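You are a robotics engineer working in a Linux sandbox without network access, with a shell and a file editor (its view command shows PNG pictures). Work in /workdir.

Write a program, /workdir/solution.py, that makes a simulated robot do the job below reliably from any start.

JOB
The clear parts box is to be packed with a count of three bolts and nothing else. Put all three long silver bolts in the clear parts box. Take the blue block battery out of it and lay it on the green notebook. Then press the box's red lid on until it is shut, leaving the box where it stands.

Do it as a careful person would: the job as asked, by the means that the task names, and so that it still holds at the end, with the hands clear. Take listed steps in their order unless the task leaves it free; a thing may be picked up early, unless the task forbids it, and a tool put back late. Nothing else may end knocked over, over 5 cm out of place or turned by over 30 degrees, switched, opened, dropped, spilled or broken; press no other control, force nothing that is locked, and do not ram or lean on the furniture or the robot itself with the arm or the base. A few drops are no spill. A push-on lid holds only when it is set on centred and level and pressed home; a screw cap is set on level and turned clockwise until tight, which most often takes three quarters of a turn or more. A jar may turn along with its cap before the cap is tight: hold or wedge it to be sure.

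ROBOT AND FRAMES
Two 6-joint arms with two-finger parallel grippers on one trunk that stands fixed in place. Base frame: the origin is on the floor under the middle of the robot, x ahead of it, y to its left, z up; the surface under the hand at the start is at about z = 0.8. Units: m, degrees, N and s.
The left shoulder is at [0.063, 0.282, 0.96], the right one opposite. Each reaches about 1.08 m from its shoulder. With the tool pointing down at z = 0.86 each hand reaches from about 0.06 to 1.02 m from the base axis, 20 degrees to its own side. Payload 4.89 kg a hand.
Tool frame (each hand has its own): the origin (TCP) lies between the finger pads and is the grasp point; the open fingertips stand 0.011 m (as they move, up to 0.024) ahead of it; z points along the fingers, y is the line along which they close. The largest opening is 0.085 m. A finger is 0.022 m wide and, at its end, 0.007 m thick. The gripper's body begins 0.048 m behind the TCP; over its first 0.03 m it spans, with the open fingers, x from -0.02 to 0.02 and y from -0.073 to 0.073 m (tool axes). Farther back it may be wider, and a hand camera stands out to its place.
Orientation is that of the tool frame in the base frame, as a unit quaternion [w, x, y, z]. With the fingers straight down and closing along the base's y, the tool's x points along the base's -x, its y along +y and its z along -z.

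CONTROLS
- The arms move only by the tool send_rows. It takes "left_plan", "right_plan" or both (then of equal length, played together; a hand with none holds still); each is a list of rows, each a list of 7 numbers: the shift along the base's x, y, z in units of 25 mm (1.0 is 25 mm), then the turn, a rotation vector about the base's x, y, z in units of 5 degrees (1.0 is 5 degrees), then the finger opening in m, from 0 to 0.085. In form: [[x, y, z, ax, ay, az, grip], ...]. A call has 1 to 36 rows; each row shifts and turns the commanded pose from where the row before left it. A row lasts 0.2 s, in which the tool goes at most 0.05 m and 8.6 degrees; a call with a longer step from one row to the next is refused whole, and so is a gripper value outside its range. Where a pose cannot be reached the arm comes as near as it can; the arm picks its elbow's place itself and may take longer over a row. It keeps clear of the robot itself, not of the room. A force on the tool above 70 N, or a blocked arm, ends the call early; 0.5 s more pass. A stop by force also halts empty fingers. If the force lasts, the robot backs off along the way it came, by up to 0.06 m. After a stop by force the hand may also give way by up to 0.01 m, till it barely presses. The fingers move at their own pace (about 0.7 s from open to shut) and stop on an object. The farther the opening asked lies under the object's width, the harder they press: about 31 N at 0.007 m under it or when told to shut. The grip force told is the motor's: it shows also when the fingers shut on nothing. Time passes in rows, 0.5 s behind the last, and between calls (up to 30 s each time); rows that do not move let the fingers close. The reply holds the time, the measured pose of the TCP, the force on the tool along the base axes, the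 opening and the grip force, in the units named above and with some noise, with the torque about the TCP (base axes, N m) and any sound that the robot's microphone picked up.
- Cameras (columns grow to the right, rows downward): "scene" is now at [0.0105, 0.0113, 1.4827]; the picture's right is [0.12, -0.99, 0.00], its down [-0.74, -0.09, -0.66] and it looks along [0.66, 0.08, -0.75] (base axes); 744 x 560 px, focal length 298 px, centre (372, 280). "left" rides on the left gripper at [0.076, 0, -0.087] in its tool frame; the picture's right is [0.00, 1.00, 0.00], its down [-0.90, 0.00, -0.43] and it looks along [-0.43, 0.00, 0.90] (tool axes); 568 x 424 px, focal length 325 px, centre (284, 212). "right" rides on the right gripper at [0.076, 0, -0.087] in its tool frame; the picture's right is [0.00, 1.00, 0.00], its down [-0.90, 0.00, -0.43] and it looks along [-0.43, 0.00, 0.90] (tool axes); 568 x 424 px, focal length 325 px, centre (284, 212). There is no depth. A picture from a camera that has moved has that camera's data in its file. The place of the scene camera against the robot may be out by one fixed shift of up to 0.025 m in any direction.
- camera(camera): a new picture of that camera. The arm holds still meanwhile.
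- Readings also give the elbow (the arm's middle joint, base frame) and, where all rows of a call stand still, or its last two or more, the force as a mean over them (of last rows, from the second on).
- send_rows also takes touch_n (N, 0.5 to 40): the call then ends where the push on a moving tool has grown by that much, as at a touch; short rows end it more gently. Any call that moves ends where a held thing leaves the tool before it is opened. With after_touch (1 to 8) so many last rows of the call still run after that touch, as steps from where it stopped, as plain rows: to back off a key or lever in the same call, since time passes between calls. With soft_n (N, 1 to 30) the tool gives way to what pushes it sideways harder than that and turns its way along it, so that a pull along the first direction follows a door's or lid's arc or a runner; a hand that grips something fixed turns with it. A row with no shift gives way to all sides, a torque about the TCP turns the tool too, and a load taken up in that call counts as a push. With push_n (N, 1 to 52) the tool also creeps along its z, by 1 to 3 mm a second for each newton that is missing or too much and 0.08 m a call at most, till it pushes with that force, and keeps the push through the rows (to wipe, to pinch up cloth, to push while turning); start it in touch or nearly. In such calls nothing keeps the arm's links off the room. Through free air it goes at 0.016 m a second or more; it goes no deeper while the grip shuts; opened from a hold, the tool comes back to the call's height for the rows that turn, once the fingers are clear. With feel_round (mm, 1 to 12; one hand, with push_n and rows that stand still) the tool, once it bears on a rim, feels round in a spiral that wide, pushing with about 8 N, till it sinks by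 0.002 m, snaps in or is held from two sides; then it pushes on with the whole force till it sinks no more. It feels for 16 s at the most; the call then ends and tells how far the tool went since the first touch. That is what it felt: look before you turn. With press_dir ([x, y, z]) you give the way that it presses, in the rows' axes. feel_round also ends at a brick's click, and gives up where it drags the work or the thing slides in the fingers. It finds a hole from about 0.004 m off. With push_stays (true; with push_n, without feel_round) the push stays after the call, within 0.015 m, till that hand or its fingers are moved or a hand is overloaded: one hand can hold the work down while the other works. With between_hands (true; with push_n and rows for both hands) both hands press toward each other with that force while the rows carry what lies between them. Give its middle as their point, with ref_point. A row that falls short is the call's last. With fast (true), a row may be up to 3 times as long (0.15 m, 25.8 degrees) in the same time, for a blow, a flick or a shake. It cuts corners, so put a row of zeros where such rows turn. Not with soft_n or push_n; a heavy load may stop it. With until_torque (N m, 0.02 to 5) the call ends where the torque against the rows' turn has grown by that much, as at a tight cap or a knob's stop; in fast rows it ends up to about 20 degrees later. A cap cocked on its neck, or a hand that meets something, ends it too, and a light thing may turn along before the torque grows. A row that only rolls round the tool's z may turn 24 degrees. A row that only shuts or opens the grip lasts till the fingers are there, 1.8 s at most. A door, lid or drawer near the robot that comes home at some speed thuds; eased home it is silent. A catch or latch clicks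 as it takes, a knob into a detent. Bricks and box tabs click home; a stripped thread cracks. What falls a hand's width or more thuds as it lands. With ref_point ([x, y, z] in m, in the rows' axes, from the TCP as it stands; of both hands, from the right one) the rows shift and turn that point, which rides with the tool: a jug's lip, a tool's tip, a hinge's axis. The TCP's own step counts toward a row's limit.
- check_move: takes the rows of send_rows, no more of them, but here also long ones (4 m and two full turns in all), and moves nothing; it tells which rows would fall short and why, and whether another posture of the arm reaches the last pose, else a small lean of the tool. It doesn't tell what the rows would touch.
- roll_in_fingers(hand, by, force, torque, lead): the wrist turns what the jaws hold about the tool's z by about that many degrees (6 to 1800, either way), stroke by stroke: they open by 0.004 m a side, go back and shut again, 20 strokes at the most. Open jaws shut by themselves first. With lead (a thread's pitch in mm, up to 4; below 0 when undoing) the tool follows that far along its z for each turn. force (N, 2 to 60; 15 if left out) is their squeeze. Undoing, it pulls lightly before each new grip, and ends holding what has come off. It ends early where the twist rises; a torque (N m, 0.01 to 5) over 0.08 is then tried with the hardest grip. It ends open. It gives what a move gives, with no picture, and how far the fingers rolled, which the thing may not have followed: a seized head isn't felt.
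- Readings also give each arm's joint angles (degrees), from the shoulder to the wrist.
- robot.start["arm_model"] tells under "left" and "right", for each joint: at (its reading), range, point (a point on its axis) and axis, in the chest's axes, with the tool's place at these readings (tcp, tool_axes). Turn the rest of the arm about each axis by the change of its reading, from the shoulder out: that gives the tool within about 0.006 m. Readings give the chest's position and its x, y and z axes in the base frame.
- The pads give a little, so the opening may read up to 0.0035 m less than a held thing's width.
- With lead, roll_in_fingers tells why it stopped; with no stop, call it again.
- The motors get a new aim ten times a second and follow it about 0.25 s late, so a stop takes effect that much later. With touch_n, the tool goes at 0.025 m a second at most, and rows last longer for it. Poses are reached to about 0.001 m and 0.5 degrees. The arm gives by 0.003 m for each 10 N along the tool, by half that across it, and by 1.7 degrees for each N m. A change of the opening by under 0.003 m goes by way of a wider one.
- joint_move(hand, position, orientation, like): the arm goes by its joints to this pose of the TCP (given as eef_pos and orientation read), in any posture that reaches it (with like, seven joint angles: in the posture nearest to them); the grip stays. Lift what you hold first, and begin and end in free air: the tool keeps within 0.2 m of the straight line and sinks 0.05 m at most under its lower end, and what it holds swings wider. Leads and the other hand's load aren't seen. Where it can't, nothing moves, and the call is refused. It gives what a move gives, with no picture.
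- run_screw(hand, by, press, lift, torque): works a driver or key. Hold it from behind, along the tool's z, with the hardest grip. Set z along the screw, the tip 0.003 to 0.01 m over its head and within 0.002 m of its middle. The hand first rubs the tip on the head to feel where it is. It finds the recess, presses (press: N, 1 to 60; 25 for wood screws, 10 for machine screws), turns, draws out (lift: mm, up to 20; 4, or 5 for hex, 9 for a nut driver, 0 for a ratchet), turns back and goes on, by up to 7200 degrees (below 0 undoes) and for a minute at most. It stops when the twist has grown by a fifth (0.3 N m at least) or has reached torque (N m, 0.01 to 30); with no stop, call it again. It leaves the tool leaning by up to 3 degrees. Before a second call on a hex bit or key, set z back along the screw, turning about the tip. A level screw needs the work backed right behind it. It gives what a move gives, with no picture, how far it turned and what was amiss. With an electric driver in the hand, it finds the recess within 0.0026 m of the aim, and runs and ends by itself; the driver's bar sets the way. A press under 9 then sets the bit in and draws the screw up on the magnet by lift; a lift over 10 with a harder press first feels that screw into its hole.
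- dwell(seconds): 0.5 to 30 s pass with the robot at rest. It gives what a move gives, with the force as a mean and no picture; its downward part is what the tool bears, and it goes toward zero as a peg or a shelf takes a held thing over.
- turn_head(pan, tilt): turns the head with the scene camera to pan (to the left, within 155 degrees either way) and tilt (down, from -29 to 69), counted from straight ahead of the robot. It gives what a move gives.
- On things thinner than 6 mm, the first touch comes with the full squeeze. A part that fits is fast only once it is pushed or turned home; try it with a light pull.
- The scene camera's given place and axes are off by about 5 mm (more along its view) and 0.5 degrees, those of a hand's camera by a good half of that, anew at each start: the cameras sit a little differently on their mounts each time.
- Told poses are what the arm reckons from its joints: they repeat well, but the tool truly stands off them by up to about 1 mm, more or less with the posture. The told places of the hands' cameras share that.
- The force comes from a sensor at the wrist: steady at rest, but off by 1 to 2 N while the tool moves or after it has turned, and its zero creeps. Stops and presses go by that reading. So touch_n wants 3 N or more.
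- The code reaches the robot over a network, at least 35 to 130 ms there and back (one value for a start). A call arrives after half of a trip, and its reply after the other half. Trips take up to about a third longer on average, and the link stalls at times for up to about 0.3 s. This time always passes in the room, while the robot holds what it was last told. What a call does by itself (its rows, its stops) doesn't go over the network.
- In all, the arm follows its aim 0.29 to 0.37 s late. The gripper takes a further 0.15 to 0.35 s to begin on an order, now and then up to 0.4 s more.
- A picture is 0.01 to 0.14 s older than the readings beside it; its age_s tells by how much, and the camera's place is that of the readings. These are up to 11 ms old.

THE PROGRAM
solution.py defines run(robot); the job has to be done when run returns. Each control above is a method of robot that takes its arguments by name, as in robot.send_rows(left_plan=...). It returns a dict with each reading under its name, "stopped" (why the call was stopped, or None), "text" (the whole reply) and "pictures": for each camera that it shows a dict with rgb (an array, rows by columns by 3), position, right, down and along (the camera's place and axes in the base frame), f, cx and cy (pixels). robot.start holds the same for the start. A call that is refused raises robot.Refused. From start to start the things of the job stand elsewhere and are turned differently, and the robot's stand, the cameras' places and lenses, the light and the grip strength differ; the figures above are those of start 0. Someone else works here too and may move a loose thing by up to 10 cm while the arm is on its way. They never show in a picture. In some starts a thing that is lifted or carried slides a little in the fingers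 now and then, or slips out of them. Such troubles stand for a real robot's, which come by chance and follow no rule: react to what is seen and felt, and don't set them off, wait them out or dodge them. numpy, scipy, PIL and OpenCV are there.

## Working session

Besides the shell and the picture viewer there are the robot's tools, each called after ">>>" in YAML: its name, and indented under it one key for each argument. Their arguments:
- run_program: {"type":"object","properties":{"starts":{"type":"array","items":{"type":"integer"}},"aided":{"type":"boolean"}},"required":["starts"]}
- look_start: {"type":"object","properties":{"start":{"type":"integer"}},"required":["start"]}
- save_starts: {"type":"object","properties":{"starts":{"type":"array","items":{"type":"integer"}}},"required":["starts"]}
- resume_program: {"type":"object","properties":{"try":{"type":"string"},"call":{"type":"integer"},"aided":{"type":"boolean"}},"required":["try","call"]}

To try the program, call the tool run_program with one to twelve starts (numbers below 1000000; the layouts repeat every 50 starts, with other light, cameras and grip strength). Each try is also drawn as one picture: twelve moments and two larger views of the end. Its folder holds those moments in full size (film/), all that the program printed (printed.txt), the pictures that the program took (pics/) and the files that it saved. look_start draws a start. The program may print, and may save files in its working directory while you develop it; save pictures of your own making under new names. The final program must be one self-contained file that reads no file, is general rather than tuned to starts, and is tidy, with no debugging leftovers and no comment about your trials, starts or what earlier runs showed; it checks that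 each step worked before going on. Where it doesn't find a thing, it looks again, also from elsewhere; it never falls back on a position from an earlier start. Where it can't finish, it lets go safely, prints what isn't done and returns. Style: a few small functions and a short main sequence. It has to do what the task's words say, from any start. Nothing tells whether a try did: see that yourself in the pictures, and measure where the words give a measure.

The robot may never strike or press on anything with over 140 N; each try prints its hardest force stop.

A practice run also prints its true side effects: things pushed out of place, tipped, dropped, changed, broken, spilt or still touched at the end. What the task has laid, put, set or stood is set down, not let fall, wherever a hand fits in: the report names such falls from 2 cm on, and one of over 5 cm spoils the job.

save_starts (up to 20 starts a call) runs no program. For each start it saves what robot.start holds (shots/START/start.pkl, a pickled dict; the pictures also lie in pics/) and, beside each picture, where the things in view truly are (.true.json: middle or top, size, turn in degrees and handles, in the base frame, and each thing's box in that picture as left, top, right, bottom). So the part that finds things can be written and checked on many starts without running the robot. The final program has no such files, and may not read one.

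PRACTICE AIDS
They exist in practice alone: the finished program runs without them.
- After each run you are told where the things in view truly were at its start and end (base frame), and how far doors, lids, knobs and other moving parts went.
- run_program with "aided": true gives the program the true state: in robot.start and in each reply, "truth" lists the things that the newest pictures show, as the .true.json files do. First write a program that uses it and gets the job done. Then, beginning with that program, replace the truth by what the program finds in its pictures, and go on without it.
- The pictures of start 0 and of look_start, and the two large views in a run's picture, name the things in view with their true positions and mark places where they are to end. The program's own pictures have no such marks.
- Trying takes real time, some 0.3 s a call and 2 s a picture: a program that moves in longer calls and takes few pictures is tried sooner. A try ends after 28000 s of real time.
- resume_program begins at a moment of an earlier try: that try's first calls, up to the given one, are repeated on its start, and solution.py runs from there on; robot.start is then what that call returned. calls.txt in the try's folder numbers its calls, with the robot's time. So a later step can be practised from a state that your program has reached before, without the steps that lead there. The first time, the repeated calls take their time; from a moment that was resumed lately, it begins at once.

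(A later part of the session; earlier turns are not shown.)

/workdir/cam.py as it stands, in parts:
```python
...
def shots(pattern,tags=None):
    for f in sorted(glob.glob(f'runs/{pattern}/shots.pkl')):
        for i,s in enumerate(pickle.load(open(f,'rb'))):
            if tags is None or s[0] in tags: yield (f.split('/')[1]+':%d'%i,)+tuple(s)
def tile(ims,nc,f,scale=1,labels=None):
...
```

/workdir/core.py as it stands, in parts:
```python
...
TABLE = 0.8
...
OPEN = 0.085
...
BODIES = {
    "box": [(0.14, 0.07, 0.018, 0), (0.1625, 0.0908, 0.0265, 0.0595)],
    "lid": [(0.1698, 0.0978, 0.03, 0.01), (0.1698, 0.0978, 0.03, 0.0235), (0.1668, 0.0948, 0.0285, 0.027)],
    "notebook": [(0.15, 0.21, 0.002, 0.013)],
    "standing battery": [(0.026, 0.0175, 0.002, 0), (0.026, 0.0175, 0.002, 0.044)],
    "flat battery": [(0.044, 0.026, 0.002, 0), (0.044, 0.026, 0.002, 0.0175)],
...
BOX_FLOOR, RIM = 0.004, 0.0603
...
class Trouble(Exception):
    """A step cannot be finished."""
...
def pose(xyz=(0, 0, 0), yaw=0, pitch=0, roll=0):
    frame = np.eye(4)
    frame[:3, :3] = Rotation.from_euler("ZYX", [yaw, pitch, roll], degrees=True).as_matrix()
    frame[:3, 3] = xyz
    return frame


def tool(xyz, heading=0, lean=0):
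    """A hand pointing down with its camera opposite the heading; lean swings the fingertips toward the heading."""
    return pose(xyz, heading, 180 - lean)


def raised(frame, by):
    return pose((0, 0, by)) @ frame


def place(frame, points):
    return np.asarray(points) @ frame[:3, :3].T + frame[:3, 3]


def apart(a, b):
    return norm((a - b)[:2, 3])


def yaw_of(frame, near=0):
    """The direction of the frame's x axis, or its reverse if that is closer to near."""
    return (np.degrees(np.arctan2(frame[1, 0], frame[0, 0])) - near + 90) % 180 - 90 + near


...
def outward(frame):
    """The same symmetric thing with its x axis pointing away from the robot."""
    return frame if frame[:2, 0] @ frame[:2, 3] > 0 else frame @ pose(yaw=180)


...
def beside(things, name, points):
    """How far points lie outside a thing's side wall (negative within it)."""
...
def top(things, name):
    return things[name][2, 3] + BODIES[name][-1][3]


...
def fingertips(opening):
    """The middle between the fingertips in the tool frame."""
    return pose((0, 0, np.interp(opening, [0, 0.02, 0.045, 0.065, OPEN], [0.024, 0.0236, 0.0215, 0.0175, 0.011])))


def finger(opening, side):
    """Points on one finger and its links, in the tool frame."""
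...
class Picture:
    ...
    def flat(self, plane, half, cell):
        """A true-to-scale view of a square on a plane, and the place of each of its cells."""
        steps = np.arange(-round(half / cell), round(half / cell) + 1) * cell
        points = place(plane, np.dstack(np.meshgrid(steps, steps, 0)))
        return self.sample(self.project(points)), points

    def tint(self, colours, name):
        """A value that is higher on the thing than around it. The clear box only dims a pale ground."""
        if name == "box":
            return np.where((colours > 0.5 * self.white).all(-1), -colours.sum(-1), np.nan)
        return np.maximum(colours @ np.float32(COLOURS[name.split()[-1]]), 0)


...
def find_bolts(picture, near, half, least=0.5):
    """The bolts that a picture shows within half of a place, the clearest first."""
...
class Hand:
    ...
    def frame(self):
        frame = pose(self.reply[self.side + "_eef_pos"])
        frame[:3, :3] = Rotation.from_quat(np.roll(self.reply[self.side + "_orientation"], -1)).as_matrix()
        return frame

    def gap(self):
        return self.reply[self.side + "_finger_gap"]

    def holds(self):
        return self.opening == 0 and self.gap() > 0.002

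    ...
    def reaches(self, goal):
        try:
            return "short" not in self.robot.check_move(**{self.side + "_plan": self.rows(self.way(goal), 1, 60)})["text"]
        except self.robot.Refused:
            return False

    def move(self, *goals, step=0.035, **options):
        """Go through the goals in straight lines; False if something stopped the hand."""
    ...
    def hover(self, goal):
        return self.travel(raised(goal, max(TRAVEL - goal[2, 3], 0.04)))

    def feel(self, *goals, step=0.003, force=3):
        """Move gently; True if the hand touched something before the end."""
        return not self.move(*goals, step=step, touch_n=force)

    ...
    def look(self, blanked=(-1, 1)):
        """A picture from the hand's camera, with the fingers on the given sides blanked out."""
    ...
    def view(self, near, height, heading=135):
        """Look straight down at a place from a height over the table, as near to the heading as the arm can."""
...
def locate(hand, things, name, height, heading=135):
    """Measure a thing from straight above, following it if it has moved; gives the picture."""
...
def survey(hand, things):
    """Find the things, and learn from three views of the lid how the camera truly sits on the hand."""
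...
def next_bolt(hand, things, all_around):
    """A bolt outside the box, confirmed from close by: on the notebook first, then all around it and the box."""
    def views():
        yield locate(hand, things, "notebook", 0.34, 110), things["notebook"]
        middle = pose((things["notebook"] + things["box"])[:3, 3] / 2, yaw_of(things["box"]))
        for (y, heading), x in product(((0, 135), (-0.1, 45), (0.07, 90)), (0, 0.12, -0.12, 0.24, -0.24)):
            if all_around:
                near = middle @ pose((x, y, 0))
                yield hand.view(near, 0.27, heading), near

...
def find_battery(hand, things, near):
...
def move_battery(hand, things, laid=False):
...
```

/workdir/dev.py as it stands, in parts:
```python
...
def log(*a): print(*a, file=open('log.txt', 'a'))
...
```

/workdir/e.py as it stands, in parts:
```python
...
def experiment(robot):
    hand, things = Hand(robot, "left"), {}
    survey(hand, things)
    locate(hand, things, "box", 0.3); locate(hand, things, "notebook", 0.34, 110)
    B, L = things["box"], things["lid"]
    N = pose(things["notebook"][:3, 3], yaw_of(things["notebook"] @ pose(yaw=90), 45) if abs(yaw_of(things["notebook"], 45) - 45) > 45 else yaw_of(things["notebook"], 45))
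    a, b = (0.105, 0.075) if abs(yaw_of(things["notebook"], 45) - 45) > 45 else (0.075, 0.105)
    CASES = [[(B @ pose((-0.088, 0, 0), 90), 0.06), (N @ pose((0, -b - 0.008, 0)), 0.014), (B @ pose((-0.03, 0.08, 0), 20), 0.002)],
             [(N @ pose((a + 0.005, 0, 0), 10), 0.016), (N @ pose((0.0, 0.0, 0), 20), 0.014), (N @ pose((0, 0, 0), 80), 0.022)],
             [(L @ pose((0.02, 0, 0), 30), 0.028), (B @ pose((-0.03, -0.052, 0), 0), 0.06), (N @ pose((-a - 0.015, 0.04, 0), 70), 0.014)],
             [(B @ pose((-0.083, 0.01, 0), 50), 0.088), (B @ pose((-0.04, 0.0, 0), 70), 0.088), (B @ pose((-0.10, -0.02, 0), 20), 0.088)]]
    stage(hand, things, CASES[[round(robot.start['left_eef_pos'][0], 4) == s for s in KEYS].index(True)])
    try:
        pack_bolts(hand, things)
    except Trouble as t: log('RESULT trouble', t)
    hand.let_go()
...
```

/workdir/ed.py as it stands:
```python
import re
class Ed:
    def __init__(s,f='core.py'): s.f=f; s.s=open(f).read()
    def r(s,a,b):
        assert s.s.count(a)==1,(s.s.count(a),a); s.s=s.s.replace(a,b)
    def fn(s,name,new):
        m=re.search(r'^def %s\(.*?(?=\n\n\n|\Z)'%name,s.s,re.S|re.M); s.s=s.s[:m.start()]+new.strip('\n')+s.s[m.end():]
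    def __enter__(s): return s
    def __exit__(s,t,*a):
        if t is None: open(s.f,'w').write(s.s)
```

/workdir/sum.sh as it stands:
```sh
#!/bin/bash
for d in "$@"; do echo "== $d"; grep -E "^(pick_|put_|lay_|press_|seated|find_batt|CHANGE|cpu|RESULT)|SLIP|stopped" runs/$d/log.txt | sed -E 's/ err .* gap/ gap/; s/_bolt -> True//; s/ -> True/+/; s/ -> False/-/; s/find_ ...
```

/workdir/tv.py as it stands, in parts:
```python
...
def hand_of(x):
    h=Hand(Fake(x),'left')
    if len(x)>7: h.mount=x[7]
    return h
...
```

View /workdir/o.png

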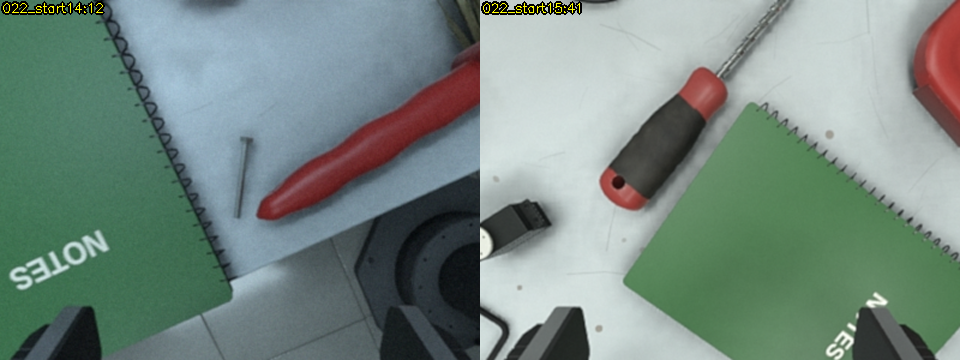

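```bash
cd /workdir && cp core.py core_v1.py && cat > t2.py <<'E'
from ed import Ed
with Ed() as e:
    e.fn('grounded','''
def grounded(things, frame):
    """The frame moved down onto the surface under it."""
    for name in ("lid", "notebook"):
        if beside(things, name, frame[:3, 3]) < 0:
            return raised(frame, top(things, name) - frame[2, 3])
    return raised(frame, TABLE + BOX_FLOOR * (beside(things, "box", frame[:3, 3]) < 0) - frame[2, 3])
''')
    e.fn('room','''
def fingers(grip, opening):
    return place(grip, np.vstack([finger(opening, side) for side in (-1, 1)]))


def room(things, grip, opening):
    """The least distance between the fingers and the things that stand around a grip."""
    points, gaps = fingers(grip, opening), [1]
    for name in ("box", "notebook", "lid"):
        side, above = beside(things, name, points), points[:, 2] - top(things, name)
        if name == "box" and beside(things, name, (grip @ fingertips(opening))[:3, 3]) < 0:
            side = -side - 0.004
        if above.min() < -0.003:
            gaps.append(np.maximum(side, above).min())
    return min(gaps)
''')
    e.r("picture.flat(pose((*near[:2, 3], TABLE + 0.01), yaw), half + 0.04, 0.001)","picture.flat(raised(pose(near[:3, 3], yaw), 0.003), half + 0.04, 0.001)")
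    e.r('"""The bolts that a picture shows within half of a place, the clearest first."""','"""The bolts that a picture shows within half of a place on the ground, the clearest first."""')
    e.r("self.opening, self.aloft, self.mount = OPEN, True, np.eye(4)","self.opening, self.aloft, self.mount, self.misses = OPEN, True, np.eye(4), []")
    e.r('''        """Look straight down at a place from a height over the table, as near to the heading as the arm can."""
        for lean, turn in product((-15, 5, 25), (0, -25, -60, 45, -100, 90, 180)):
            goal = tool((*near[:2, 3], TABLE + height), heading + turn, lean) @ pose((-0.076, 0, 0.087))
''','''        """Look down at a place from a height over the table, as steeply and as near to the heading as the arm can."""
        for slant, turn in product((0, 20, 35), (0, -25, -60, 45, -100, 90, -140, 180)):
            camera = tool((*near[:2, 3], TABLE), heading + turn, slant) @ pose((0, 0, -height), pitch=15)
            goal = camera @ pose((-0.076, 0, 0.087))
''')
    e.fn('choose_grip','''
def choose_grip(hand, things, grips):
    """Of (grip, opening) pairs in order of preference, the first in reach that has room and has not missed before."""
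    def doubt(grip, opening):
        missed = sum(apart(grip, miss) < 0.007 and abs(grip[:3, 0] @ miss[:3, 0]) > 0.9 for miss in hand.misses)
        return 0.01 * missed - min(round(room(things, grip, opening), 3), 0.002)

    for grip, opening in sorted(grips, key=lambda pair: doubt(*pair)):
        if hand.reaches(grip):
            return grip, opening
    raise Trouble("a thing lies out of reach")
''')
    e.r('''    def let_go(self):
''','''    def seize(self, grip, least):
        """Shut the fingers if they have come near the grip; False, and noted as a miss, if they hold too little."""
        if self.frame()[2, 3] < grip[2, 3] + 0.009 and self.grip(0) > least:
            return True
        self.misses.append(grip)
        return False

    def let_go(self):
''')
    e.fn('loose_bolts','''
def loose_bolts(things, picture, near, half):
    bolts = find_bolts(picture, grounded(things, near), half)
    return [grounded(things, bolt) for bolt in bolts if beside(things, "box", bolt[:3, 3]) > 0]
''')
    e.r('''        for bolt in loose_bolts(things, picture, near, 0.16):
            confirmed = loose_bolts(things, hand.view(bolt, 0.22, 110), bolt, 0.03)
            if confirmed:
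                return grounded(things, confirmed[0])
''','''        for bolt in sorted(loose_bolts(things, picture, near, 0.16), key=misses):
            confirmed = misses(bolt) < 8 and loose_bolts(things, hand.view(bolt, 0.22, 110), bolt, 0.03)
            if confirmed:
                return min(confirmed, key=lambda seen: apart(seen, bolt))
''')
    e.r('''    for picture, near in views():
''','''    def misses(bolt):
        return sum(apart(bolt, miss) < 0.016 for miss in hand.misses)

    for picture, near in views():
''')
    e.fn('bolt_grips','''
def bolt_grips(bolt):
    """Across the shank if there is room, else askew, else end to end."""
    styles = ((0, 0.02), (0, 0.012), (35, 0.032), (-35, 0.032), (90, 0.06))
    for (skew, opening), lean, shift, flip in product(styles, (0, -9, 9), (0, 0.008, -0.008), (0, -180)):
        tips = tool(bolt[:3, 3], yaw_of(bolt @ pose(yaw=skew), 60) + flip, lean) @ pose((shift, 0, 0))
        lowest = place(tips, [[-0.011, 0, 0], [0.011, 0, 0]])[:, 2].min()
        if skew != 90 or bolt[2, 3] - lowest < 0.002:
            yield raised(tips, bolt[2, 3] - lowest) @ inv(fingertips(opening)), opening
''')
    e.fn('pick_bolt','''
def pick_bolt(hand, things, bolt):
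    """Feel for the ground beside the bolt and pinch it. Where room is tight, the fingers come in from the side."""
    grip, hand.opening = choose_grip(hand, things, bolt_grips(bolt))
    way = [grip]
    if room(things, grip, hand.opening) < 0.002:
        asides = [pose(0.018 * pose(yaw=yaw)[:3, 0]) @ grip for yaw in range(0, 360, 30)]
        aside = max(asides, key=lambda entry: room(things, entry, hand.opening))
        way = [aside, 1.1 * grip - 0.1 * aside, grip]
    hand.hover(way[0])
    if not hand.feel(*(raised(point, 0.008) for point in way), step=0.005, force=6):
        hand.feel(raised(grip, -0.016), step=0.002)
    return hand.seize(grip, 0.002) and hand.move(raised(way[0], 0.01)) and hand.hover(way[0]) and hand.holds()
''')
    e.r("[0][37:-37])","[0][40:-40])"); e.r("BOX_FLOOR + 0.003), 0.068, 0.001)","BOX_FLOOR + 0.003), 0.082, 0.001)")
    e.r("    for _ in range(20):\n        bolt = next_bolt","    for _ in range(24):\n        bolt = next_bolt")
    e.fn('battery_grips','''
def battery_grips(body, battery):
    """A standing battery is taken aslant, so that the hand can tip it flat; a lying one from above."""
    length, width, _, height = BODIES[body][-1]
    standing = body == "standing battery"
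    turns = [[0], [28], (-90, 90, 0, 180)] if standing else [(0, -15, 15), (0, -15, 15), (0, 180, 90, -90)]
    for roll, lean, yaw in product(*turns):
        span = length if yaw % 180 else width
        tips = battery @ pose(yaw=yaw) @ tool((-0.003 * standing, 0, height - 0.012), 0, lean) @ pose(roll=roll)
        grip, opening = tips @ inv(fingertips(span)), 1.2 * span + 0.006
        yield raised(grip, max(battery[2, 3] - fingers(grip, opening)[:, 2].min(), 0)), opening
''')
    e.r('''    if hand.grip(0) < 0.014:
''','''    if not hand.seize(grip, 0.014):
''')
    e.r('''    for opening in (0.056, 0.052, 0):
        hand.grip(opening)
    return abs(hand.gap() - 0.05) < 0.003
''','''    for opening in (0.056, 0.052):
        hand.grip(opening)
    return hand.seize(grip, 0.047) and hand.gap() < 0.053
''')
E
python3 t2.py
python3 - <<'E'
s=open('/workdir/e.py').read()
s=s.replace("(B @ pose((-0.04, 0.0, 0), 70), 0.088)","(B @ pose((0.0, 0.062, 0), 0), 0.06)")
open('/workdir/e.py','w').write(s)
E
cat core.py dev.py e.py > solution.py; python3 - <<'E'
import sys; sys.path.insert(0,'/workdir')
from tv import *
print(abs(tool((1,2,.8),100,0)@pose((0,0,-.3),pitch=15)-tool((1,2,1.1),100,-15)).max())
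T={'box':pose((.9,.15,.8),45),'notebook':pose((.72,.03,.8),45),'lid':pose((.6,-.18,.8),45)}
t=time.time(); g=[room(T,*p) for p in bolt_grips(pose((.72,.03,.813),10))]; print(len(g),time.time()-t,min(g))
print([round(room(T,*p),4) for p in battery_grips('standing battery',T['box']@pose((-.035,0,.004)))])
E
```

```text
1.6653345369377348e-16
86 0.0452120304107666 0.046360852858553556
[np.float64(0.0028), np.float64(0.0028), np.float64(0.0037), np.float64(0.0074)]
```

>>> run_program:
  starts: [12,13,14,15]
  aided: true

```text
start 12: the program ran to its end; ended at 237 s after 183 calls; force stops 0; side effects: none; picture: runs/023_start12/film.png
truly, at the start (base frame, m): long bolt middle [0.749, -0.08, 0.817], turned -140.0 degrees; clear parts box middle [0.94, 0.12, 0.83], turned -135.0 degrees; long bolt middle [0.698, -0.018, 0.817], turned -140.0 degrees; block battery middle [0.916, 0.096, 0.828], turned -135.0 degrees; notebook middle [0.763, -0.016, 0.806], turned -50.0 degrees; hand brush middle [0.533, -0.169, 0.818], turned -132.0 degrees; lid middle [0.654, -0.216, 0.818], turned -135.0 degrees; pliers middle [0.709, -0.327, 0.808], turned -143.0 degrees
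truly, at the end (base frame, m): long bolt middle [0.968, 0.147, 0.81], turned -132.0 degrees; clear parts box middle [0.95, 0.125, 0.83], turned -133.0 degrees; long bolt middle [0.955, 0.134, 0.807], turned -55.0 degrees; long bolt middle [0.964, 0.141, 0.807], turned -42.0 degrees; block battery middle [0.925, 0.1, 0.828], turned -134.0 degrees; notebook middle [0.761, -0.015, 0.806], turned -50.0 degrees; hex key middle [1.05, 0.018, 0.802], turned -125.0 degrees; spare servo middle [0.997, -0.085, 0.821], turned -150.0 degrees; spare servo middle [1.075, -0.085, 0.821], turned -110.0 degrees; cross screwdriver middle [0.859, -0.18, 0.815], turned -131.0 degrees; burnt out servo middle [1.05, -0.166, 0.82], turned -127.0 degrees; controller board middle [1.227, -0.001, 0.807], turned -133.0 degrees; breadboard middle [1.21, -0.067, 0.804], turned -129.0 degrees
truly, parts that move: top tool cabinet drawer slides from 0 (shut) to 315 (open) mm: 0 at the start, 0 to 0 on the way, 0 at the end; upper arm link turns from 15 (shut) to 165 (open) degrees: 42.8 at the start, 42.8 to 42.8 on the way, 42.8 at the end

start 13: the program ran to its end; ended at 222 s after 161 calls; force stops 0; side effects: none; picture: runs/023_start13/film.png
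truly, at the start (base frame, m): long bolt middle [0.777, -0.04, 0.817], turned -46.0 degrees; clear parts box middle [0.87, 0.12, 0.83], turned -135.0 degrees; long bolt middle [0.708, 0.032, 0.817], turned -46.0 degrees; long bolt middle [0.72, -0.096, 0.817], turned -46.0 degrees; block battery middle [0.845, 0.096, 0.828], turned -135.0 degrees; notebook middle [0.713, -0.031, 0.806], turned 44.0 degrees; pliers middle [0.638, -0.327, 0.808], turned -143.0 degrees; lid middle [0.583, -0.216, 0.818], turned -135.0 degrees; black fan lead middle [0.801, -0.369, 0.802]; insulating tape middle [0.644, -0.502, 0.809], turned -135.0 degrees; cross screwdriver middle [0.788, -0.18, 0.815], turned -131.0 degrees; hand brush middle [0.462, -0.169, 0.818], turned -132.0 degrees; fan rotor middle [0.912, -0.459, 0.848], turned to 0.0 degrees (shut 0.0, open 360.0); black banana plug middle [0.916, -0.259, 0.804], turned -135.0 degrees; test fan middle [0.912, -0.459, 0.844], turned -135.0 degrees; red fan lead middle [0.934, -0.348, 0.802]
truly, at the end (base frame, m): long bolt middle [0.859, 0.119, 0.807], turned -68.0 degrees; clear parts box middle [0.87, 0.12, 0.83], turned -135.0 degrees; long bolt middle [0.885, 0.124, 0.807], turned -16.0 degrees; long bolt middle [0.89, 0.143, 0.807], turned -35.0 degrees; block battery middle [0.845, 0.096, 0.828], turned -135.0 degrees; notebook middle [0.713, -0.031, 0.806], turned 44.0 degrees; hex key middle [0.979, 0.018, 0.802], turned -125.0 degrees; spare servo middle [0.926, -0.085, 0.821], turned -150.0 degrees; spare servo middle [1.004, -0.085, 0.821], turned -110.0 degrees; cross screwdriver middle [0.788, -0.18, 0.815], turned -131.0 degrees; burnt out servo middle [0.979, -0.166, 0.82], turned -127.0 degrees; controller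 board middle [1.156, -0.001, 0.807], turned -133.0 degrees; insulating tape middle [0.644, -0.502, 0.809], turned -135.0 degrees; breadboard middle [1.14, -0.067, 0.804], turned -129.0 degrees
truly, parts that move: fan rotor turns from 0 (shut) to 360 (open) degrees: 0 at the start, 0 to 0 on the way, 0 at the end; top tool cabinet drawer slides from 0 (shut) to 315 (open) mm: 0 at the start, 0 to 0 on the way, 0 at the end

start 14: the program ran to its end; ended at 370 s after 356 calls; force stops 0; side effects: none; picture: runs/023_start14/film.png
truly, at the start (base frame, m): long bolt middle [0.755, 0.004, 0.817], turned -45.0 degrees; clear parts box middle [0.905, 0.156, 0.83], turned -135.0 degrees; long bolt middle [0.685, 0.075, 0.817], turned -45.0 degrees; long bolt middle [0.698, -0.052, 0.817], turned -45.0 degrees; block battery middle [0.88, 0.131, 0.828], turned -135.0 degrees; notebook middle [0.69, 0.013, 0.806], turned 45.0 degrees; hand brush middle [0.498, -0.133, 0.818], turned -132.0 degrees; lid middle [0.619, -0.18, 0.818], turned -135.0 degrees; pliers middle [0.673, -0.291, 0.808], turned -143.0 degrees
truly, at the end (base frame, m): long bolt middle [0.911, -0.017, 0.803], turned -103.0 degrees; clear parts box middle [0.905, 0.156, 0.83], turned -135.0 degrees; long bolt middle [0.927, 0.187, 0.807], turned -27.0 degrees; long bolt middle [0.642, -0.124, 0.828], turned -140.0 degrees; block battery middle [0.88, 0.131, 0.828], turned -135.0 degrees; notebook middle [0.69, 0.013, 0.806], turned 44.0 degrees; spare servo middle [0.962, -0.049, 0.821], turned -150.0 degrees; hex key middle [1.015, 0.053, 0.802], turned -125.0 degrees; wire offcut middle [1.024, 0.015, 0.801], turned -55.0 degrees; spare servo middle [1.039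, -0.049, 0.821], turned -110.0 degrees; cross screwdriver middle [0.824, -0.145, 0.815], turned -131.0 degrees; burnt out servo middle [1.015, -0.131, 0.82], turned -127.0 degrees; breadboard middle [1.175, -0.031, 0.804], turned -129.0 degrees; lid middle [0.619, -0.18, 0.818], turned -135.0 degrees; red fan lead middle [0.969, -0.313, 0.802]; black fan lead middle [0.836, -0.333, 0.802]
truly, parts that move: fan rotor turns from 0 (shut) to 360 (open) degrees: 0 at the start, 0 to 0 on the way, 0 at the end; top tool cabinet drawer slides from 0 (shut) to 315 (open) mm: 0 at the start, 0 to 0 on the way, 0 at the end; second tool cabinet drawer slides from 0 (shut) to 315 (open) mm: 0 at the start, 0 to 0 on the way, 0 at the end

start 15: the program ran to its end; ended at 203 s after 158 calls; force stops 0; side effects: none; picture: runs/023_start15/film.png
truly, at the start (base frame, m): long bolt middle [0.815, 0.082, 0.817], turned -36.0 degrees; clear parts box middle [0.94, 0.191, 0.83], turned -135.0 degrees; long bolt middle [0.734, 0.141, 0.817], turned -36.0 degrees; long bolt middle [0.768, 0.017, 0.817], turned -36.0 degrees; block battery middle [0.916, 0.166, 0.828], turned -135.0 degrees; notebook middle [0.75, 0.08, 0.806], turned 54.0 degrees; hand brush middle [0.533, -0.098, 0.818], turned -132.0 degrees; lid middle [0.654, -0.145, 0.818], turned -135.0 degrees; pliers middle [0.709, -0.256, 0.808], turned -143.0 degrees; cross screwdriver middle [0.859, -0.109, 0.815], turned -131.0 degrees
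truly, at the end (base frame, m): long bolt middle [0.936, 0.198, 0.806], turned -73.0 degrees; clear parts box middle [0.937, 0.192, 0.83], turned -138.0 degrees; long bolt middle [0.959, 0.216, 0.807], turned 106.0 degrees; long bolt middle [0.945, 0.206, 0.807], turned -56.0 degrees; block battery middle [0.901, 0.172, 0.813], turned -135.0 degrees; notebook middle [0.75, 0.08, 0.806], turned 54.0 degrees; hex key middle [1.05, 0.089, 0.802], turned -125.0 degrees; spare servo middle [0.997, -0.014, 0.821], turned -150.0 degrees; spare servo middle [1.075, -0.014, 0.821], turned -110.0 degrees; square usb plug middle [1.192, 0.116, 0.809], turned -133.0 degrees; cross screwdriver middle [0.859, -0.109, 0.815], turned -131.0 degrees; burnt out servo middle [1.05, -0.095, 0.82], turned -127.0 degrees; controller board middle [1.227, 0.07, 0.807], turned -133.0 degrees; breadboard middle [1.21, 0.004, 0.804], turned -129.0 degrees
truly, parts that move: top tool cabinet drawer slides from 0 (shut) to 315 (open) mm: 0 at the start, 0 to 0 on the way, 0 at the end
```

```bash
cd /workdir && ./sum.sh 023_start{12,13,14,15}
```

```text
== 023_start12
pick;pick;pick;RESULT staged;pick;F0;pick;put;T262;pick;put;T245;  grip 0.0000 -> 0.0027 F [1. 1. 2.] stopped in row 1 (left hand): the held thing left the tool; the;pick;put;T108;cpu 16 shots 32;
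== 023_start13
pick;pick;  t75 move <715.7 -51.9 910.3> SLIP ;pick;RESULT staged;pick_bolt-;F0;pick;put;T253;pick;put;T195;pick;put;T156;cpu 14 shots 28;
== 023_start14
pick;pick;pick;RESULT staged;pick_bolt-;F0;pick_bolt-;F0;pick_bolt-;F0;pick_bolt-;F0;pick_bolt-;F0;pick_bolt-;F19;pick;F0;pick;put;T261;pick;  t328 move <747.5 -24.1 910.1> SLIP ;put_bolt-;F127;RESULT trouble a thing lies out of reach;cpu 28 shots 54;
== 023_start15
pick;pick;pick_bolt-;RESULT staged;  t110 move <814.3 83.3 889.3> SLIP ;pick_bolt-;F0;pick;put;T183;pick;put;T465;pick;put;T226;cpu 12 shots 27;
```

```bash
cd /workdir && f() { grep -E "choose|TOUCH|grip 0.0000|SLIP|TRUE (long|bl|cl)|RESULT|CHANGE" | sed -E 's/ err .* gap/ gap/; s/ +/ /g; s/ -?0.0 -?0.0>/>/g; s/\|.*TOUCH/ T/; s/ F \[.*\]//; s/TRUE long bolt/B/; s/choose_grip ->/G/; s/grip 0.0000 ->/g/' | cut -c1-70 | tr '\n' ';'; echo; }; sed -n '/RESULT staged/,$p' runs/023_start14/log.txt | f; tail -9 runs/023_start14/log.txt | head -6 | cut -c1-100; echo 15; sed -n '/RESULT staged/,$p' runs/023_start15/log.txt | f;  echo 12; sed -n '/RESULT staged/,$p' runs/023_start12/log.txt | f
cat > t1.py <<'E'
from tv import *
S=list(shots('023_start14')); 
B=[s for s in S if s[1]=='view<locate' and norm(np.array(s[2]['position'][:2])-(0.905,0.156))<0.02]
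L=[B[-2],B[-1],S[-1]]
tile([s[2]['rgb'][:300,84:484] for s in L],3,'o.png',1,[s[0] for s in L])
E
python3 t1.py
```

```text
RESULT staged; B [0.59, -0.025, 0.802] -70.0 150;G [<587.7 -22.7 823.6|112.0> 0.02]; t118 feel <588.9 -22.8 846.9 T ;CHANGE False 0;G [<590.6 -29.5 823.6|112.0> 0.02]; t138 feel <591.7 -29.9 830.6 T ; g 0.0 ;CHANGE False 0;G [<584.5 -15.0 823.8|-68.0> 0.012]; t160 feel <584.3 -15.9 846.7 T ;CHANGE False 0;G [<580.6 -19.5 822.6|-33.0> 0.032]; t185 feel <581.7 -19.2 846.4 T ;CHANGE False 0;G [<587.4 -21.9 822.6|77.0> 0.032]; t206 feel <587.5 -21.8 845.9 T ;CHANGE False 0;G [<585.8 -29.7 822.6|77.0> 0.032]; t224 feel <586.5 -29.6 840.0 T ;CHANGE False 19;G [<580.1 -25.5 818.5|22.0> 0.06]; t246 feel <580.0 -25.0 818.9 T ; g 0.0428 ; t257 feel <691.9 15.1 835.5 T ; B [0.7, 0.018, 0.815] -69.0 150;CHANGE False 0;G [<699.4 18.2 836.6|112.0> 0.02]; t278 feel <699.2 17.6 837.4 T ; g 0.0036 ; B [0.917, 0.169, 0.888] -46.0 145; B [0.927, 0.187, 0.807] -27.0 30;CHANGE True 261;G [<633.1 -163.9 850.6|76.0> 0.02]; t322 feel <632.6 -164.1 847.4 T ; g 0.0036 ; t328 move <747.5 -24.1 910.1|100.5 -5.5 -5.7> gap 0.0 SLIP ; B [0.642, -0.124, 0.828] -140.0 90;CHANGE False 127;RESULT trouble a thing lies out of reach;
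  look #52 view<views
find_bolts -> [<909.5 -14.9 803.0|80.0 0.0 0.0>]
  t362 move <892.7 33.2 915.8|110.0 -14.0 -5.2> err [ 0.6  0.2 -0.5] gap 0.0853 F [2. 1. 0.]  
  look #53 view<next_bolt
find_bolts -> [<909.5 -14.9 803.0|80.0 0.0 0.0>]
RESULT trouble a thing lies out of reach
15
RESULT staged; B [0.813, 0.083, 0.816] -39.0 90;G [<813.6 82.5 836.6|144.0> 0.02]; t106 feel <813.2 81.9 836.9 T ; g 0.004 ; t110 move <814.3 83.3 889.3|144.0 -0.4 -0.1> gap 0.0 SLIP ; B [0.813, 0.084, 0.816] -35.0 30;CHANGE False 0;G [<813.7 83.7 836.6|144.0> 0.02]; t126 feel <813.7 83.3 837.2 T ; g 0.0035 ; B [0.952, 0.206, 0.89] -46.0 32; B [0.935, 0.195, 0.807] -76.0 30;CHANGE True 183;G [<885.0 99.6 822.6|49.0> 0.032]; t155 feel <885.8 99.8 823.5 T ; g 0.004 ; B [0.937, 0.198, 0.806] -73.0 150; TRUE clear parts box [0.937, 0.192, 0.83] -138.0 0; B [0.942, 0.208, 0.897] 134.0 155; TRUE block battery [0.901, 0.172, 0.813] -135.0 90; B [0.959, 0.216, 0.807] 106.0 90;CHANGE True 465;G [<896.9 261.1 822.6|123.0> 0.032]; t187 feel <897.3 261.0 823.5 T ; g 0.004 ; B [0.944, 0.201, 0.89] -50.0 126; B [0.936, 0.198, 0.806] -73.0 150; B [0.945, 0.206, 0.807] -56.0 90;CHANGE True 226;
12
RESULT staged; TRUE clear parts box [0.95, 0.125, 0.83] -133.0 0; B [0.842, 0.169, 0.802] -138.0 150; TRUE block battery [0.925, 0.1, 0.828] -134.0 0;G [<871.5 53.3 818.5|46.0> 0.06]; t120 feel <871.0 53.4 818.7 T ; g 0.0433 ; t130 feel <766.5 -17.8 835.0 T ;CHANGE False 0; B [0.771, -0.013, 0.816] -43.0 30;G [<772.2 -13.4 836.6|136.0> 0.02]; t149 feel <772.6 -13.4 837.2 T ; g 0.0034 ; B [0.96, 0.139, 0.89] -42.0 33; B [0.954, 0.134, 0.807] -55.0 90;CHANGE True 262;G [<843.8 169.2 823.6|40.0> 0.02]; t181 feel <843.8 169.0 824.0 T ; g 0.0034 ; B [0.959, 0.134, 0.89] -43.0 142; B [0.955, 0.134, 0.807] -55.0 90; B [0.964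, 0.141, 0.807] -42.0 90;CHANGE True 245;G [<816.3 -82.5 820.0|130.0 -6.9 -5.8> 0.06]; t219 feel <816.5 -82.5 824.6 T ; g 0.0027 stopped in row 1 (left hand): the held thing left the tool; ; B [0.968, 0.148, 0.885] -133.0 41; t230 feel <950.9 137.5 837.7 T ; B [0.968, 0.147, 0.81] -132.0 26;CHANGE True 108;
```

View /workdir/o.png

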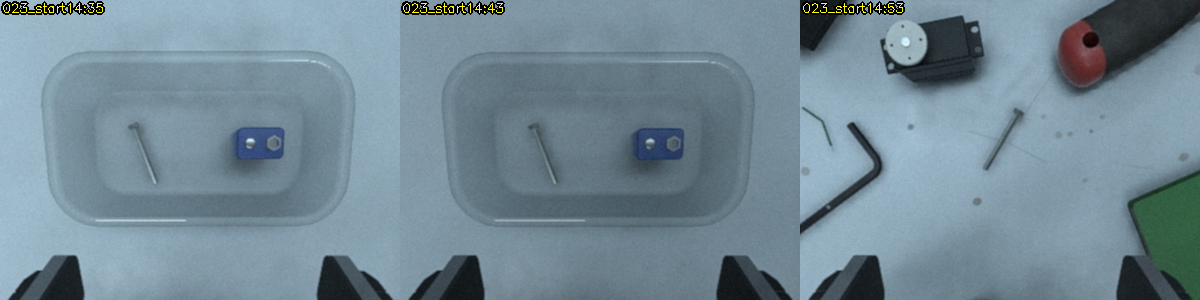

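```bash
cd /workdir && cat > t1.py <<'E'
from tv import *
import re,glob
R=[]
for run in [d.split('/')[1] for d in sorted(glob.glob('runs/01[67]*')+glob.glob('runs/02[23]*'))]:
    S=list(shots(run)); L=open(f'runs/{run}/log.txt').read().split('find_battery')[0]; prev=None
    for m in re.finditer(r'look #(\d+) view<locate\nfit box -> \[\S+ <(\S+) (\S+) \S+\|(\S+) .*\n(CHANGE \w+ \d+)?',L):
        i=int(m[1]); box=outward(pose((float(m[2])/1000,float(m[3])/1000,0.8),float(m[4])))
        p=hand_of(S[i]).look()
        if abs(p.frame[2,3]-1.04)>0.02: continue
        view=np.nan_to_num(p.flat(raised(box,0.007),0.082,0.001)[0][40:-40])
        sh,blue=np.log(cv2.GaussianBlur(view.mean(2),(0,0),0.8)+15),p.tint(view,'battery')
        fl=(sh-ndimage.median_filter(sh,21)); ok=cv2.dilate(cv2.blur(blue,(3,3)),np.ones((11,11)))<np.median(blue)+25
        if prev is not None and m[5]:
            ch=np.maximum(fl-cv2.dilate(prev,np.ones((5,5))),cv2.erode(prev,np.ones((5,5)))-fl)*ok
            R.append((run,i,'True' in m[5] or (run=='017_start4' and int(m[5].split()[-1])>100),int((ch>0.04).sum()),int((ch>0.06).sum()),int(((abs(fl)-cv2.dilate(abs(prev),None))*ok>0.06).sum())))
        prev=fl
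for k in (3,4,5):
    print(sorted(r[k] for r in R if r[2])[:8],sorted(r[k] for r in R if not r[2])[-6:])
print(len(R))
E
python3 t1.py; tail -2 runs/023_start15/calls.txt
```

```text
[134, 139, 163, 197, 200, 237, 246, 249] [10, 12, 15, 16, 21, 40]
[91, 107, 115, 132, 141, 143, 151, 153] [4, 5, 7, 12, 13, 27]
[95, 106, 126, 142, 146, 149, 149, 158] [7, 7, 9, 13, 13, 19]
127
157 202.1 s send_rows
158 203.2 s send_rows
```

```bash
cd /workdir && cat > t2.py <<'E'
from ed import Ed
with Ed() as e:
    e.fn('box_floor','''
def box_floor(hand, things):
    """How far each millimetre of the box's floor stands out from its surroundings; infinite at the battery."""
    picture = locate(hand, things, "box", 0.24)
    view = np.nan_to_num(picture.flat(raised(things["box"], BOX_FLOOR + 0.003), 0.082, 0.001)[0][40:-40])
    view = cv2.GaussianBlur(view, (0, 0), 0.8)
    shade, blue = np.log(view.mean(2) + 15), picture.tint(view, "battery")
    battery = cv2.dilate(blue, np.ones((11, 11))) > np.median(blue) + 25
    return np.where(battery, np.inf, abs(shade - ndimage.median_filter(shade, 21)))
''')
    e.r('''        changed = np.sum(floor > cv2.dilate(before, None) + 0.06) > 50
        put, slipped_in = put + delivered, slipped_in + (changed and not delivered)
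        log("CHANGE", delivered, np.sum(floor > cv2.dilate(before, None) + 0.06))
''','''        new_area = np.sum(np.isfinite(floor) & (floor > cv2.dilate(before, None) + 0.06))
        put, slipped_in = put + delivered, slipped_in + (new_area > 45 and not delivered)
        log("CHANGE", delivered, new_area)
''')
    e.r("product(styles, (0, -9, 9), (0, 0.008, -0.008), (0, -180))","product((0, -9, 9, -25, 25), styles, (0, 0.008, -0.008), (0, -180))")
    e.r("for (skew, opening), lean, shift, flip in","for lean, (skew, opening), shift, flip in")
    e.r("        if skew != 90 or bolt[2, 3] - lowest < 0.002:\n","        if bolt[2, 3] - lowest < 0.002:\n")
    e.r("    if room(things, grip, hand.opening) < 0.002:\n","    if room(things, grip, hand.opening) < 0.012:\n")
    e.r("Where room is tight, the fingers come in from the side.","Where room is tight, the fingers come and go sideways.")
E
python3 t2.py; cp e.py e_bolts.py; cat > e.py <<'E'


def experiment(robot):
    hand, things = Hand(robot, "left"), {}
    survey(hand, things)
    for where, yaw in ((None, 0), ((-0.03, 0.0, 0.085), 20), ((-0.035, 0.01, 0.07), 90), ((-0.09, 0.0, 0.085), 90), ((-0.11, 0.02, 0.085), 0)):
        try:
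            if where:
                body, b = find_battery(hand, things, things["notebook"])
                grip, hand.opening = choose_grip(hand, things, battery_grips(body, b))
                hand.hover(grip); hand.feel(grip); hand.grip(0)
                hand.move(raised(grip, 0.08), things["box"] @ tool(np.add(where, (0, 0, 0.025)), yaw, 10)); hand.grip(0.06); hand.let_go()
                log('RESULT dropped', where)
            move_battery(hand, things)
        except Trouble as t: log('RESULT trouble', t); break
    hand.let_go()
E
cat core.py dev.py e.py > solution.py
```

```text
(no output)
```

>>> resume_program:
  try: "023_start15"
  call: 158
  aided: true

```text
start 15: the program ran to its end; ended at 605 s after 261 calls; force stops 0; side effects: block battery was dropped, not set down; block battery was let fall 6 cm into its place; picture: runs/024_start15/film.png
truly, at the start (base frame, m): long bolt middle [0.815, 0.082, 0.817], turned -36.0 degrees; clear parts box middle [0.94, 0.191, 0.83], turned -135.0 degrees; long bolt middle [0.734, 0.141, 0.817], turned -36.0 degrees; long bolt middle [0.768, 0.017, 0.817], turned -36.0 degrees; block battery middle [0.916, 0.166, 0.828], turned -135.0 degrees; notebook middle [0.75, 0.08, 0.806], turned 54.0 degrees; hand brush middle [0.533, -0.098, 0.818], turned -132.0 degrees; lid middle [0.654, -0.145, 0.818], turned -135.0 degrees; pliers middle [0.709, -0.256, 0.808], turned -143.0 degrees; cross screwdriver middle [0.859, -0.109, 0.815], turned -131.0 degrees
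truly, at the end (base frame, m): long bolt middle [0.941, 0.2, 0.806], turned -66.0 degrees; clear parts box middle [0.937, 0.194, 0.83], turned -141.0 degrees; long bolt middle [0.945, 0.206, 0.807], turned -61.0 degrees; block battery middle [0.75, 0.082, 0.822], turned 11.0 degrees; notebook middle [0.75, 0.08, 0.806], turned 54.0 degrees; lid middle [0.654, -0.145, 0.818], turned -135.0 degrees; cross screwdriver middle [0.859, -0.109, 0.815], turned -131.0 degrees; spare servo middle [0.997, -0.014, 0.821], turned -150.0 degrees; hand brush middle [0.533, -0.098, 0.818], turned -132.0 degrees; hex key middle [1.05, 0.089, 0.802], turned -125.0 degrees; pliers middle [0.709, -0.256, 0.808], turned -143.0 degrees; spare servo middle [1.075, -0.014, 0.821], turned -110.0 degrees; burnt out servo middle [1.05, -0.095, 0.82], turned -127.0 degrees
truly, parts that move: top tool cabinet drawer slides from 0 (shut) to 315 (open) mm: 0 at the start, 0 to 0 on the way, 0 at the end
```

```bash
cd /workdir && cat > det.sh <<'E'
#!/bin/bash
grep -E "choose|TOUCH|grip 0.0000|SLIP|TRUE ($1)|RESULT|CHANGE|^find_batt" | sed -E 's/ err .* gap/ gap/; s/ +/ /g; s/ -?0.0 -?0.0>/>/g; s/\|.*TOUCH/ T/; s/ F \[.*\]//; s/TRUE long bolt/B/; s/TRUE block battery/BAT/; s/TRUE clear parts box/BOX/; s/find_battery ->//; s/ battery//; s/choose_grip ->/G/; s/grip 0.0000 ->/g/' | cut -c1-70 | tr '\n' ';'; echo
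E
chmod +x det.sh; ./det.sh "bl|cl" < runs/024_start15/log.txt | cut -c1-4000
```

```text
 BOX [0.937, 0.192, 0.83] -138.0 0; BAT [0.901, 0.172, 0.813] -135.0 90; [flat <902.7 170.5 804.0|-45.1>];G [<902.9 178.8 834.2|132.9 -21.1 0.4> 0.0372]; g 0.0293 ; t248 move <752.1 95.8 883.7|106.4 -4.2 -0.1> gap 0.0 SLIP ; BOX [0.936, 0.193, 0.83] -137.0 0; BAT [0.743, 0.083, 0.822] -141.0 90; [flat <744.9 81.2 813.0|-51.0>];G [<744.9 81.2 841.6|-51.0> 0.0372]; g 0.0265 ; t270 move <752.3 95.5 922.9|-37.4 -0.2 0.1> gap 0.0 SLIP ; BAT [0.745, 0.078, 0.822] -150.0 90; [flat <746.9 76.7 813.0|-59.6>];G [<746.9 76.7 841.6|-59.6> 0.0372]; g 0.0265 ; t303 feel <752.7 94.9 843.0 T ; BAT [0.753, 0.094, 0.822] 10.0 90; [flat <752.9 96.0 813.0|-80.2>]; [flat <752.7 95.7 813.0|-80.1>];G [<752.7 95.7 841.6|-80.1> 0.0372]; g 0.0265 ;RESULT dropped (-0.03, 0.0, 0.085); BAT [0.917, 0.182, 0.813] 151.0 90; [flat <916.2 180.4 804.0|60.9>];G [<916.2 180.4 831.1|150.9> 0.0588]; t346 feel <915.9 180.9 837.0 T ; g 0.0445 ; t353 move <751.5 82.5 882.6|106.6 0.3 -0.0> gap 0.0 SLIP ; BAT [0.753, 0.084, 0.822] 134.0 90; [flat <751.1 82.7 813.0|44.0>];G [<751.1 82.7 841.6|44.0> 0.0372]; g 0.0265 ; t375 feel <752.6 83.9 841.9 T ; BAT [0.752, 0.086, 0.822] -170.0 90; [flat <752.6 84.4 813.0|-79.4>]; [flat <752.7 84.3 813.0|-79.4>];G [<752.7 84.3 841.6|-79.4> 0.0372]; g 0.0265 ;RESULT dropped (-0.035, 0.01, 0.07); BOX [0.935, 0.192, 0.83] -137.0 0; BAT [0.892, 0.161, 0.828] 22.0 180; [standing <892.6 161.7 804.0|21.9>];G [<887.4 174.6 856.4|-68.1 -26.0 -10.4> 0.0372]; t422 feel <887.8 173.4 885.6 T ; [standing <892.5 161.0 804.0|22.2>];G [<879.5 155.7 856.9|22.2 10.6 -25.9> 0.027]; g 0.0175 ; t450 feel <747.1 113.8 834.0 T ; BOX [0.927, 0.184, 0.83] -141.0 0; BAT [0.752, 0.086, 0.826] 26.0 90; [edgewise <752.5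 87.8 813.0|-81.6>]; [edgewise <752.2 87.8 813.0|-81.5>];G [<752.2 87.8 850.6|-81.5> 0.027]; g 0.0175 ;RESULT dropped (-0.09, 0.0, 0.085); BOX [0.928, 0.185, 0.83] -141.0 0; BAT [0.871, 0.107, 0.814] 57.0 90; [standing <880.1 106.4 800.0|-33.0>];G [<872.6 94.8 852.4|57.0 23.5 -15.2> 0.0372]; g 0.0 ; BAT [0.872, 0.108, 0.809] 54.0 90; [flat <874.0 106.5 800.0|-35.8>];G [<870.7 101.9 826.3|-125.8 12.2 -8.8> 0.0588]; g 0.0485 ; t536 feel <751.0 84.2 843.7 T ; BOX [0.93, 0.187, 0.83] -141.0 0; BAT [0.751, 0.084, 0.822] -80.0 90; [flat <748.9 83.4 813.0|9.9>]; [flat <749.1 83.5 813.0|9.9>];G [<749.1 83.5 841.6|9.9> 0.0372]; g 0.0265 ;RESULT dropped (-0.11, 0.02, 0.085); BAT [0.855, 0.125, 0.816] 129.0 108; [flat <852.9 123.6 800.0|37.8>];G [<849.2 128.3 828.3|-142.2 -11.9 -9.2> 0.0372]; g 0.0267 ; t597 feel <752.2 82.1 840.9 T ; BOX [0.937, 0.194, 0.83] -141.0 0; BAT [0.75, 0.082, 0.822] 11.0 90; [flat <750.3 84.4 813.0|-78.8>];
```

```bash
cd /workdir && awk '($2>309 && $2<312) || ($2>383 && $2<386) || ($2>457 && $2<460)' runs/024_start15/calls.txt; printf 'def run(robot):\n    robot.dwell(seconds=1)\n' > solution.py
```

```text
234 309.1 s camera
235 309.6 s check_move
236 310.4 s send_rows
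237 310.5 s camera
238 311.0 s check_move
331 457.3 s check_move
332 458.4 s send_rows
333 458.4 s camera
334 458.9 s check_move
```

>>> resume_program:
  try: "024_start15"
  call: 237

```text
start 15: the program ran to its end; ended at 312 s after 1 calls; force stops 0; side effects: block battery was dropped, not set down; block battery was let fall 8 cm into its place; picture: runs/025_start15/film.png
truly, at the start (base frame, m): long bolt middle [0.815, 0.082, 0.817], turned -36.0 degrees; clear parts box middle [0.94, 0.191, 0.83], turned -135.0 degrees; long bolt middle [0.734, 0.141, 0.817], turned -36.0 degrees; long bolt middle [0.768, 0.017, 0.817], turned -36.0 degrees; block battery middle [0.916, 0.166, 0.828], turned -135.0 degrees; notebook middle [0.75, 0.08, 0.806], turned 54.0 degrees; hand brush middle [0.533, -0.098, 0.818], turned -132.0 degrees; lid middle [0.654, -0.145, 0.818], turned -135.0 degrees; pliers middle [0.709, -0.256, 0.808], turned -143.0 degrees; cross screwdriver middle [0.859, -0.109, 0.815], turned -131.0 degrees
truly, at the end (base frame, m): long bolt middle [0.935, 0.199, 0.806], turned -72.0 degrees; clear parts box middle [0.936, 0.193, 0.83], turned -137.0 degrees; block battery middle [0.765, 0.121, 0.822], turned -163.0 degrees; notebook middle [0.75, 0.08, 0.806], turned 54.0 degrees; cross screwdriver middle [0.859, -0.109, 0.815], turned -131.0 degrees; spare servo middle [0.997, -0.014, 0.821], turned -150.0 degrees; hex key middle [1.05, 0.089, 0.802], turned -125.0 degrees; lid middle [0.654, -0.145, 0.818], turned -135.0 degrees; spare servo middle [1.075, -0.014, 0.821], turned -110.0 degrees; burnt out servo middle [1.05, -0.095, 0.82], turned -127.0 degrees; hand brush middle [0.533, -0.098,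 0.818], turned -132.0 degrees; pliers middle [0.709, -0.256, 0.808], turned -143.0 degrees
truly, parts that move: fan rotor turns from 0 (shut) to 360 (open) degrees: 0 at the start, 0 to 0 on the way, 0 at the end; top tool cabinet drawer slides from 0 (shut) to 315 (open) mm: 0 at the start, 0 to 0 on the way, 0 at the end
```

```bash
cd /workdir && cat > t2.py <<'E'
from ed import Ed
with Ed() as e:
    e.fn('lay_battery','''
def lay_battery(hand, things, body, battery):
    """Carry the battery to the notebook, no higher than need be, and lay it down; False if it was missed or lost."""
    grip, hand.opening = choose_grip(hand, things, battery_grips(body, battery))
    hand.hover(grip)
    hand.feel(grip, step=0.005)
    if not hand.seize(grip, 0.014):
        return False
    half = BODIES[body][-1][3] / 2
    middle, target = place(battery, (0, 0, half)), place(things["notebook"], (0, 0, 0.022))
    line = np.linspace((*middle[:2], TABLE + RIM), (*target[:2], TABLE + RIM), 12)
    line[beside(things, "box", line) < 0.033, 2] += half + 0.01
    goal = tool(target, 100, -62 if body == "standing battery" else 0) @ pose(-place(inv(hand.frame()), middle))
    lifted, *way = [pose(point - middle) @ hand.frame() for point in line]
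    carried = hand.move(lifted) and hand.move(*way, raised(goal, 0.025)) and hand.holds()
    return carried and hand.feel(raised(goal, -0.012)) and hand.holds()
''')
E
python3 t2.py; cp e.py e_batt.py; cat > e.py <<'E'


def experiment(robot):
    hand, things = Hand(robot, "left"), {}
    survey(hand, things)
    locate(hand, things, "box", 0.3)
    for k in range(5):
        bolt = next_bolt(hand, things, False)
        if bolt is None: break
        if pick_bolt(hand, things, bolt):
            hand.hover(things["box"] @ tool((0.02, 0, BOX_FLOOR + 0.01), 90, -20) @ inv(fingertips(0)))
            hand.grip(0.02)
        hand.let_go()
    move_battery(hand, things)
    hand.let_go()
E
cat core.py dev.py e.py > solution.py
```

```text
(no output)
```

>>> run_program:
  starts: [0]
  aided: true

```text
start 0: the program ran to its end; ended at 141 s after 112 calls; force stops 0; side effects: none; picture: runs/026_start0/film.png
truly, at the start (base frame, m): long bolt middle [0.63, -0.009, 0.817], turned 127.0 degrees; clear parts box middle [0.87, 0.12, 0.83], turned -135.0 degrees; long bolt middle [0.69, -0.09, 0.817], turned 127.0 degrees; long bolt middle [0.694, 0.038, 0.817], turned 127.0 degrees; block battery middle [0.845, 0.096, 0.828], turned -135.0 degrees; notebook middle [0.693, -0.027, 0.806], turned -143.0 degrees; lid middle [0.583, -0.216, 0.818], turned -135.0 degrees; pliers middle [0.638, -0.327, 0.808], turned -143.0 degrees; cross screwdriver middle [0.788, -0.18, 0.815], turned -131.0 degrees; hand brush middle [0.462, -0.169, 0.818], turned -132.0 degrees; black fan lead middle [0.801, -0.369, 0.802]; insulating tape middle [0.644, -0.502, 0.809], turned -135.0 degrees; black banana plug middle [0.916, -0.259, 0.804], turned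 -135.0 degrees; fan rotor middle [0.912, -0.459, 0.848], turned to 0.0 degrees (shut 0.0, open 360.0); red fan lead middle [0.934, -0.348, 0.802]; test fan middle [0.912, -0.459, 0.844], turned -135.0 degrees
truly, at the end (base frame, m): clear parts box middle [0.87, 0.12, 0.83], turned -135.0 degrees; block battery middle [0.688, -0.025, 0.822], turned 11.0 degrees; notebook middle [0.693, -0.027, 0.806], turned -143.0 degrees; lid middle [0.583, -0.216, 0.818], turned -135.0 degrees; cross screwdriver middle [0.788, -0.18, 0.815], turned -131.0 degrees; spare servo middle [0.926, -0.085, 0.821], turned -150.0 degrees; hand brush middle [0.462, -0.169, 0.818], turned -132.0 degrees; pliers middle [0.638, -0.327, 0.808], turned -143.0 degrees; spare servo middle [1.004, -0.085, 0.821], turned -110.0 degrees; burnt out servo middle [0.979, -0.166, 0.82], turned -127.0 degrees; insulating tape middle [0.644, -0.502, 0.809], turned -135.0 degrees; black fan lead middle [0.801, -0.369, 0.802]
truly, parts that move: fan rotor turns from 0 (shut) to 360 (open) degrees: 0 at the start, 0 to 0 on the way, 0 at the end; top tool cabinet drawer slides from 0 (shut) to 315 (open) mm: 0 at the start, 0 to 0 on the way, 0 at the end; upper arm link turns from 15 (shut) to 165 (open) degrees: 42.8 at the start, 42.8 to 42.8 on the way, 42.8 at the end
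```

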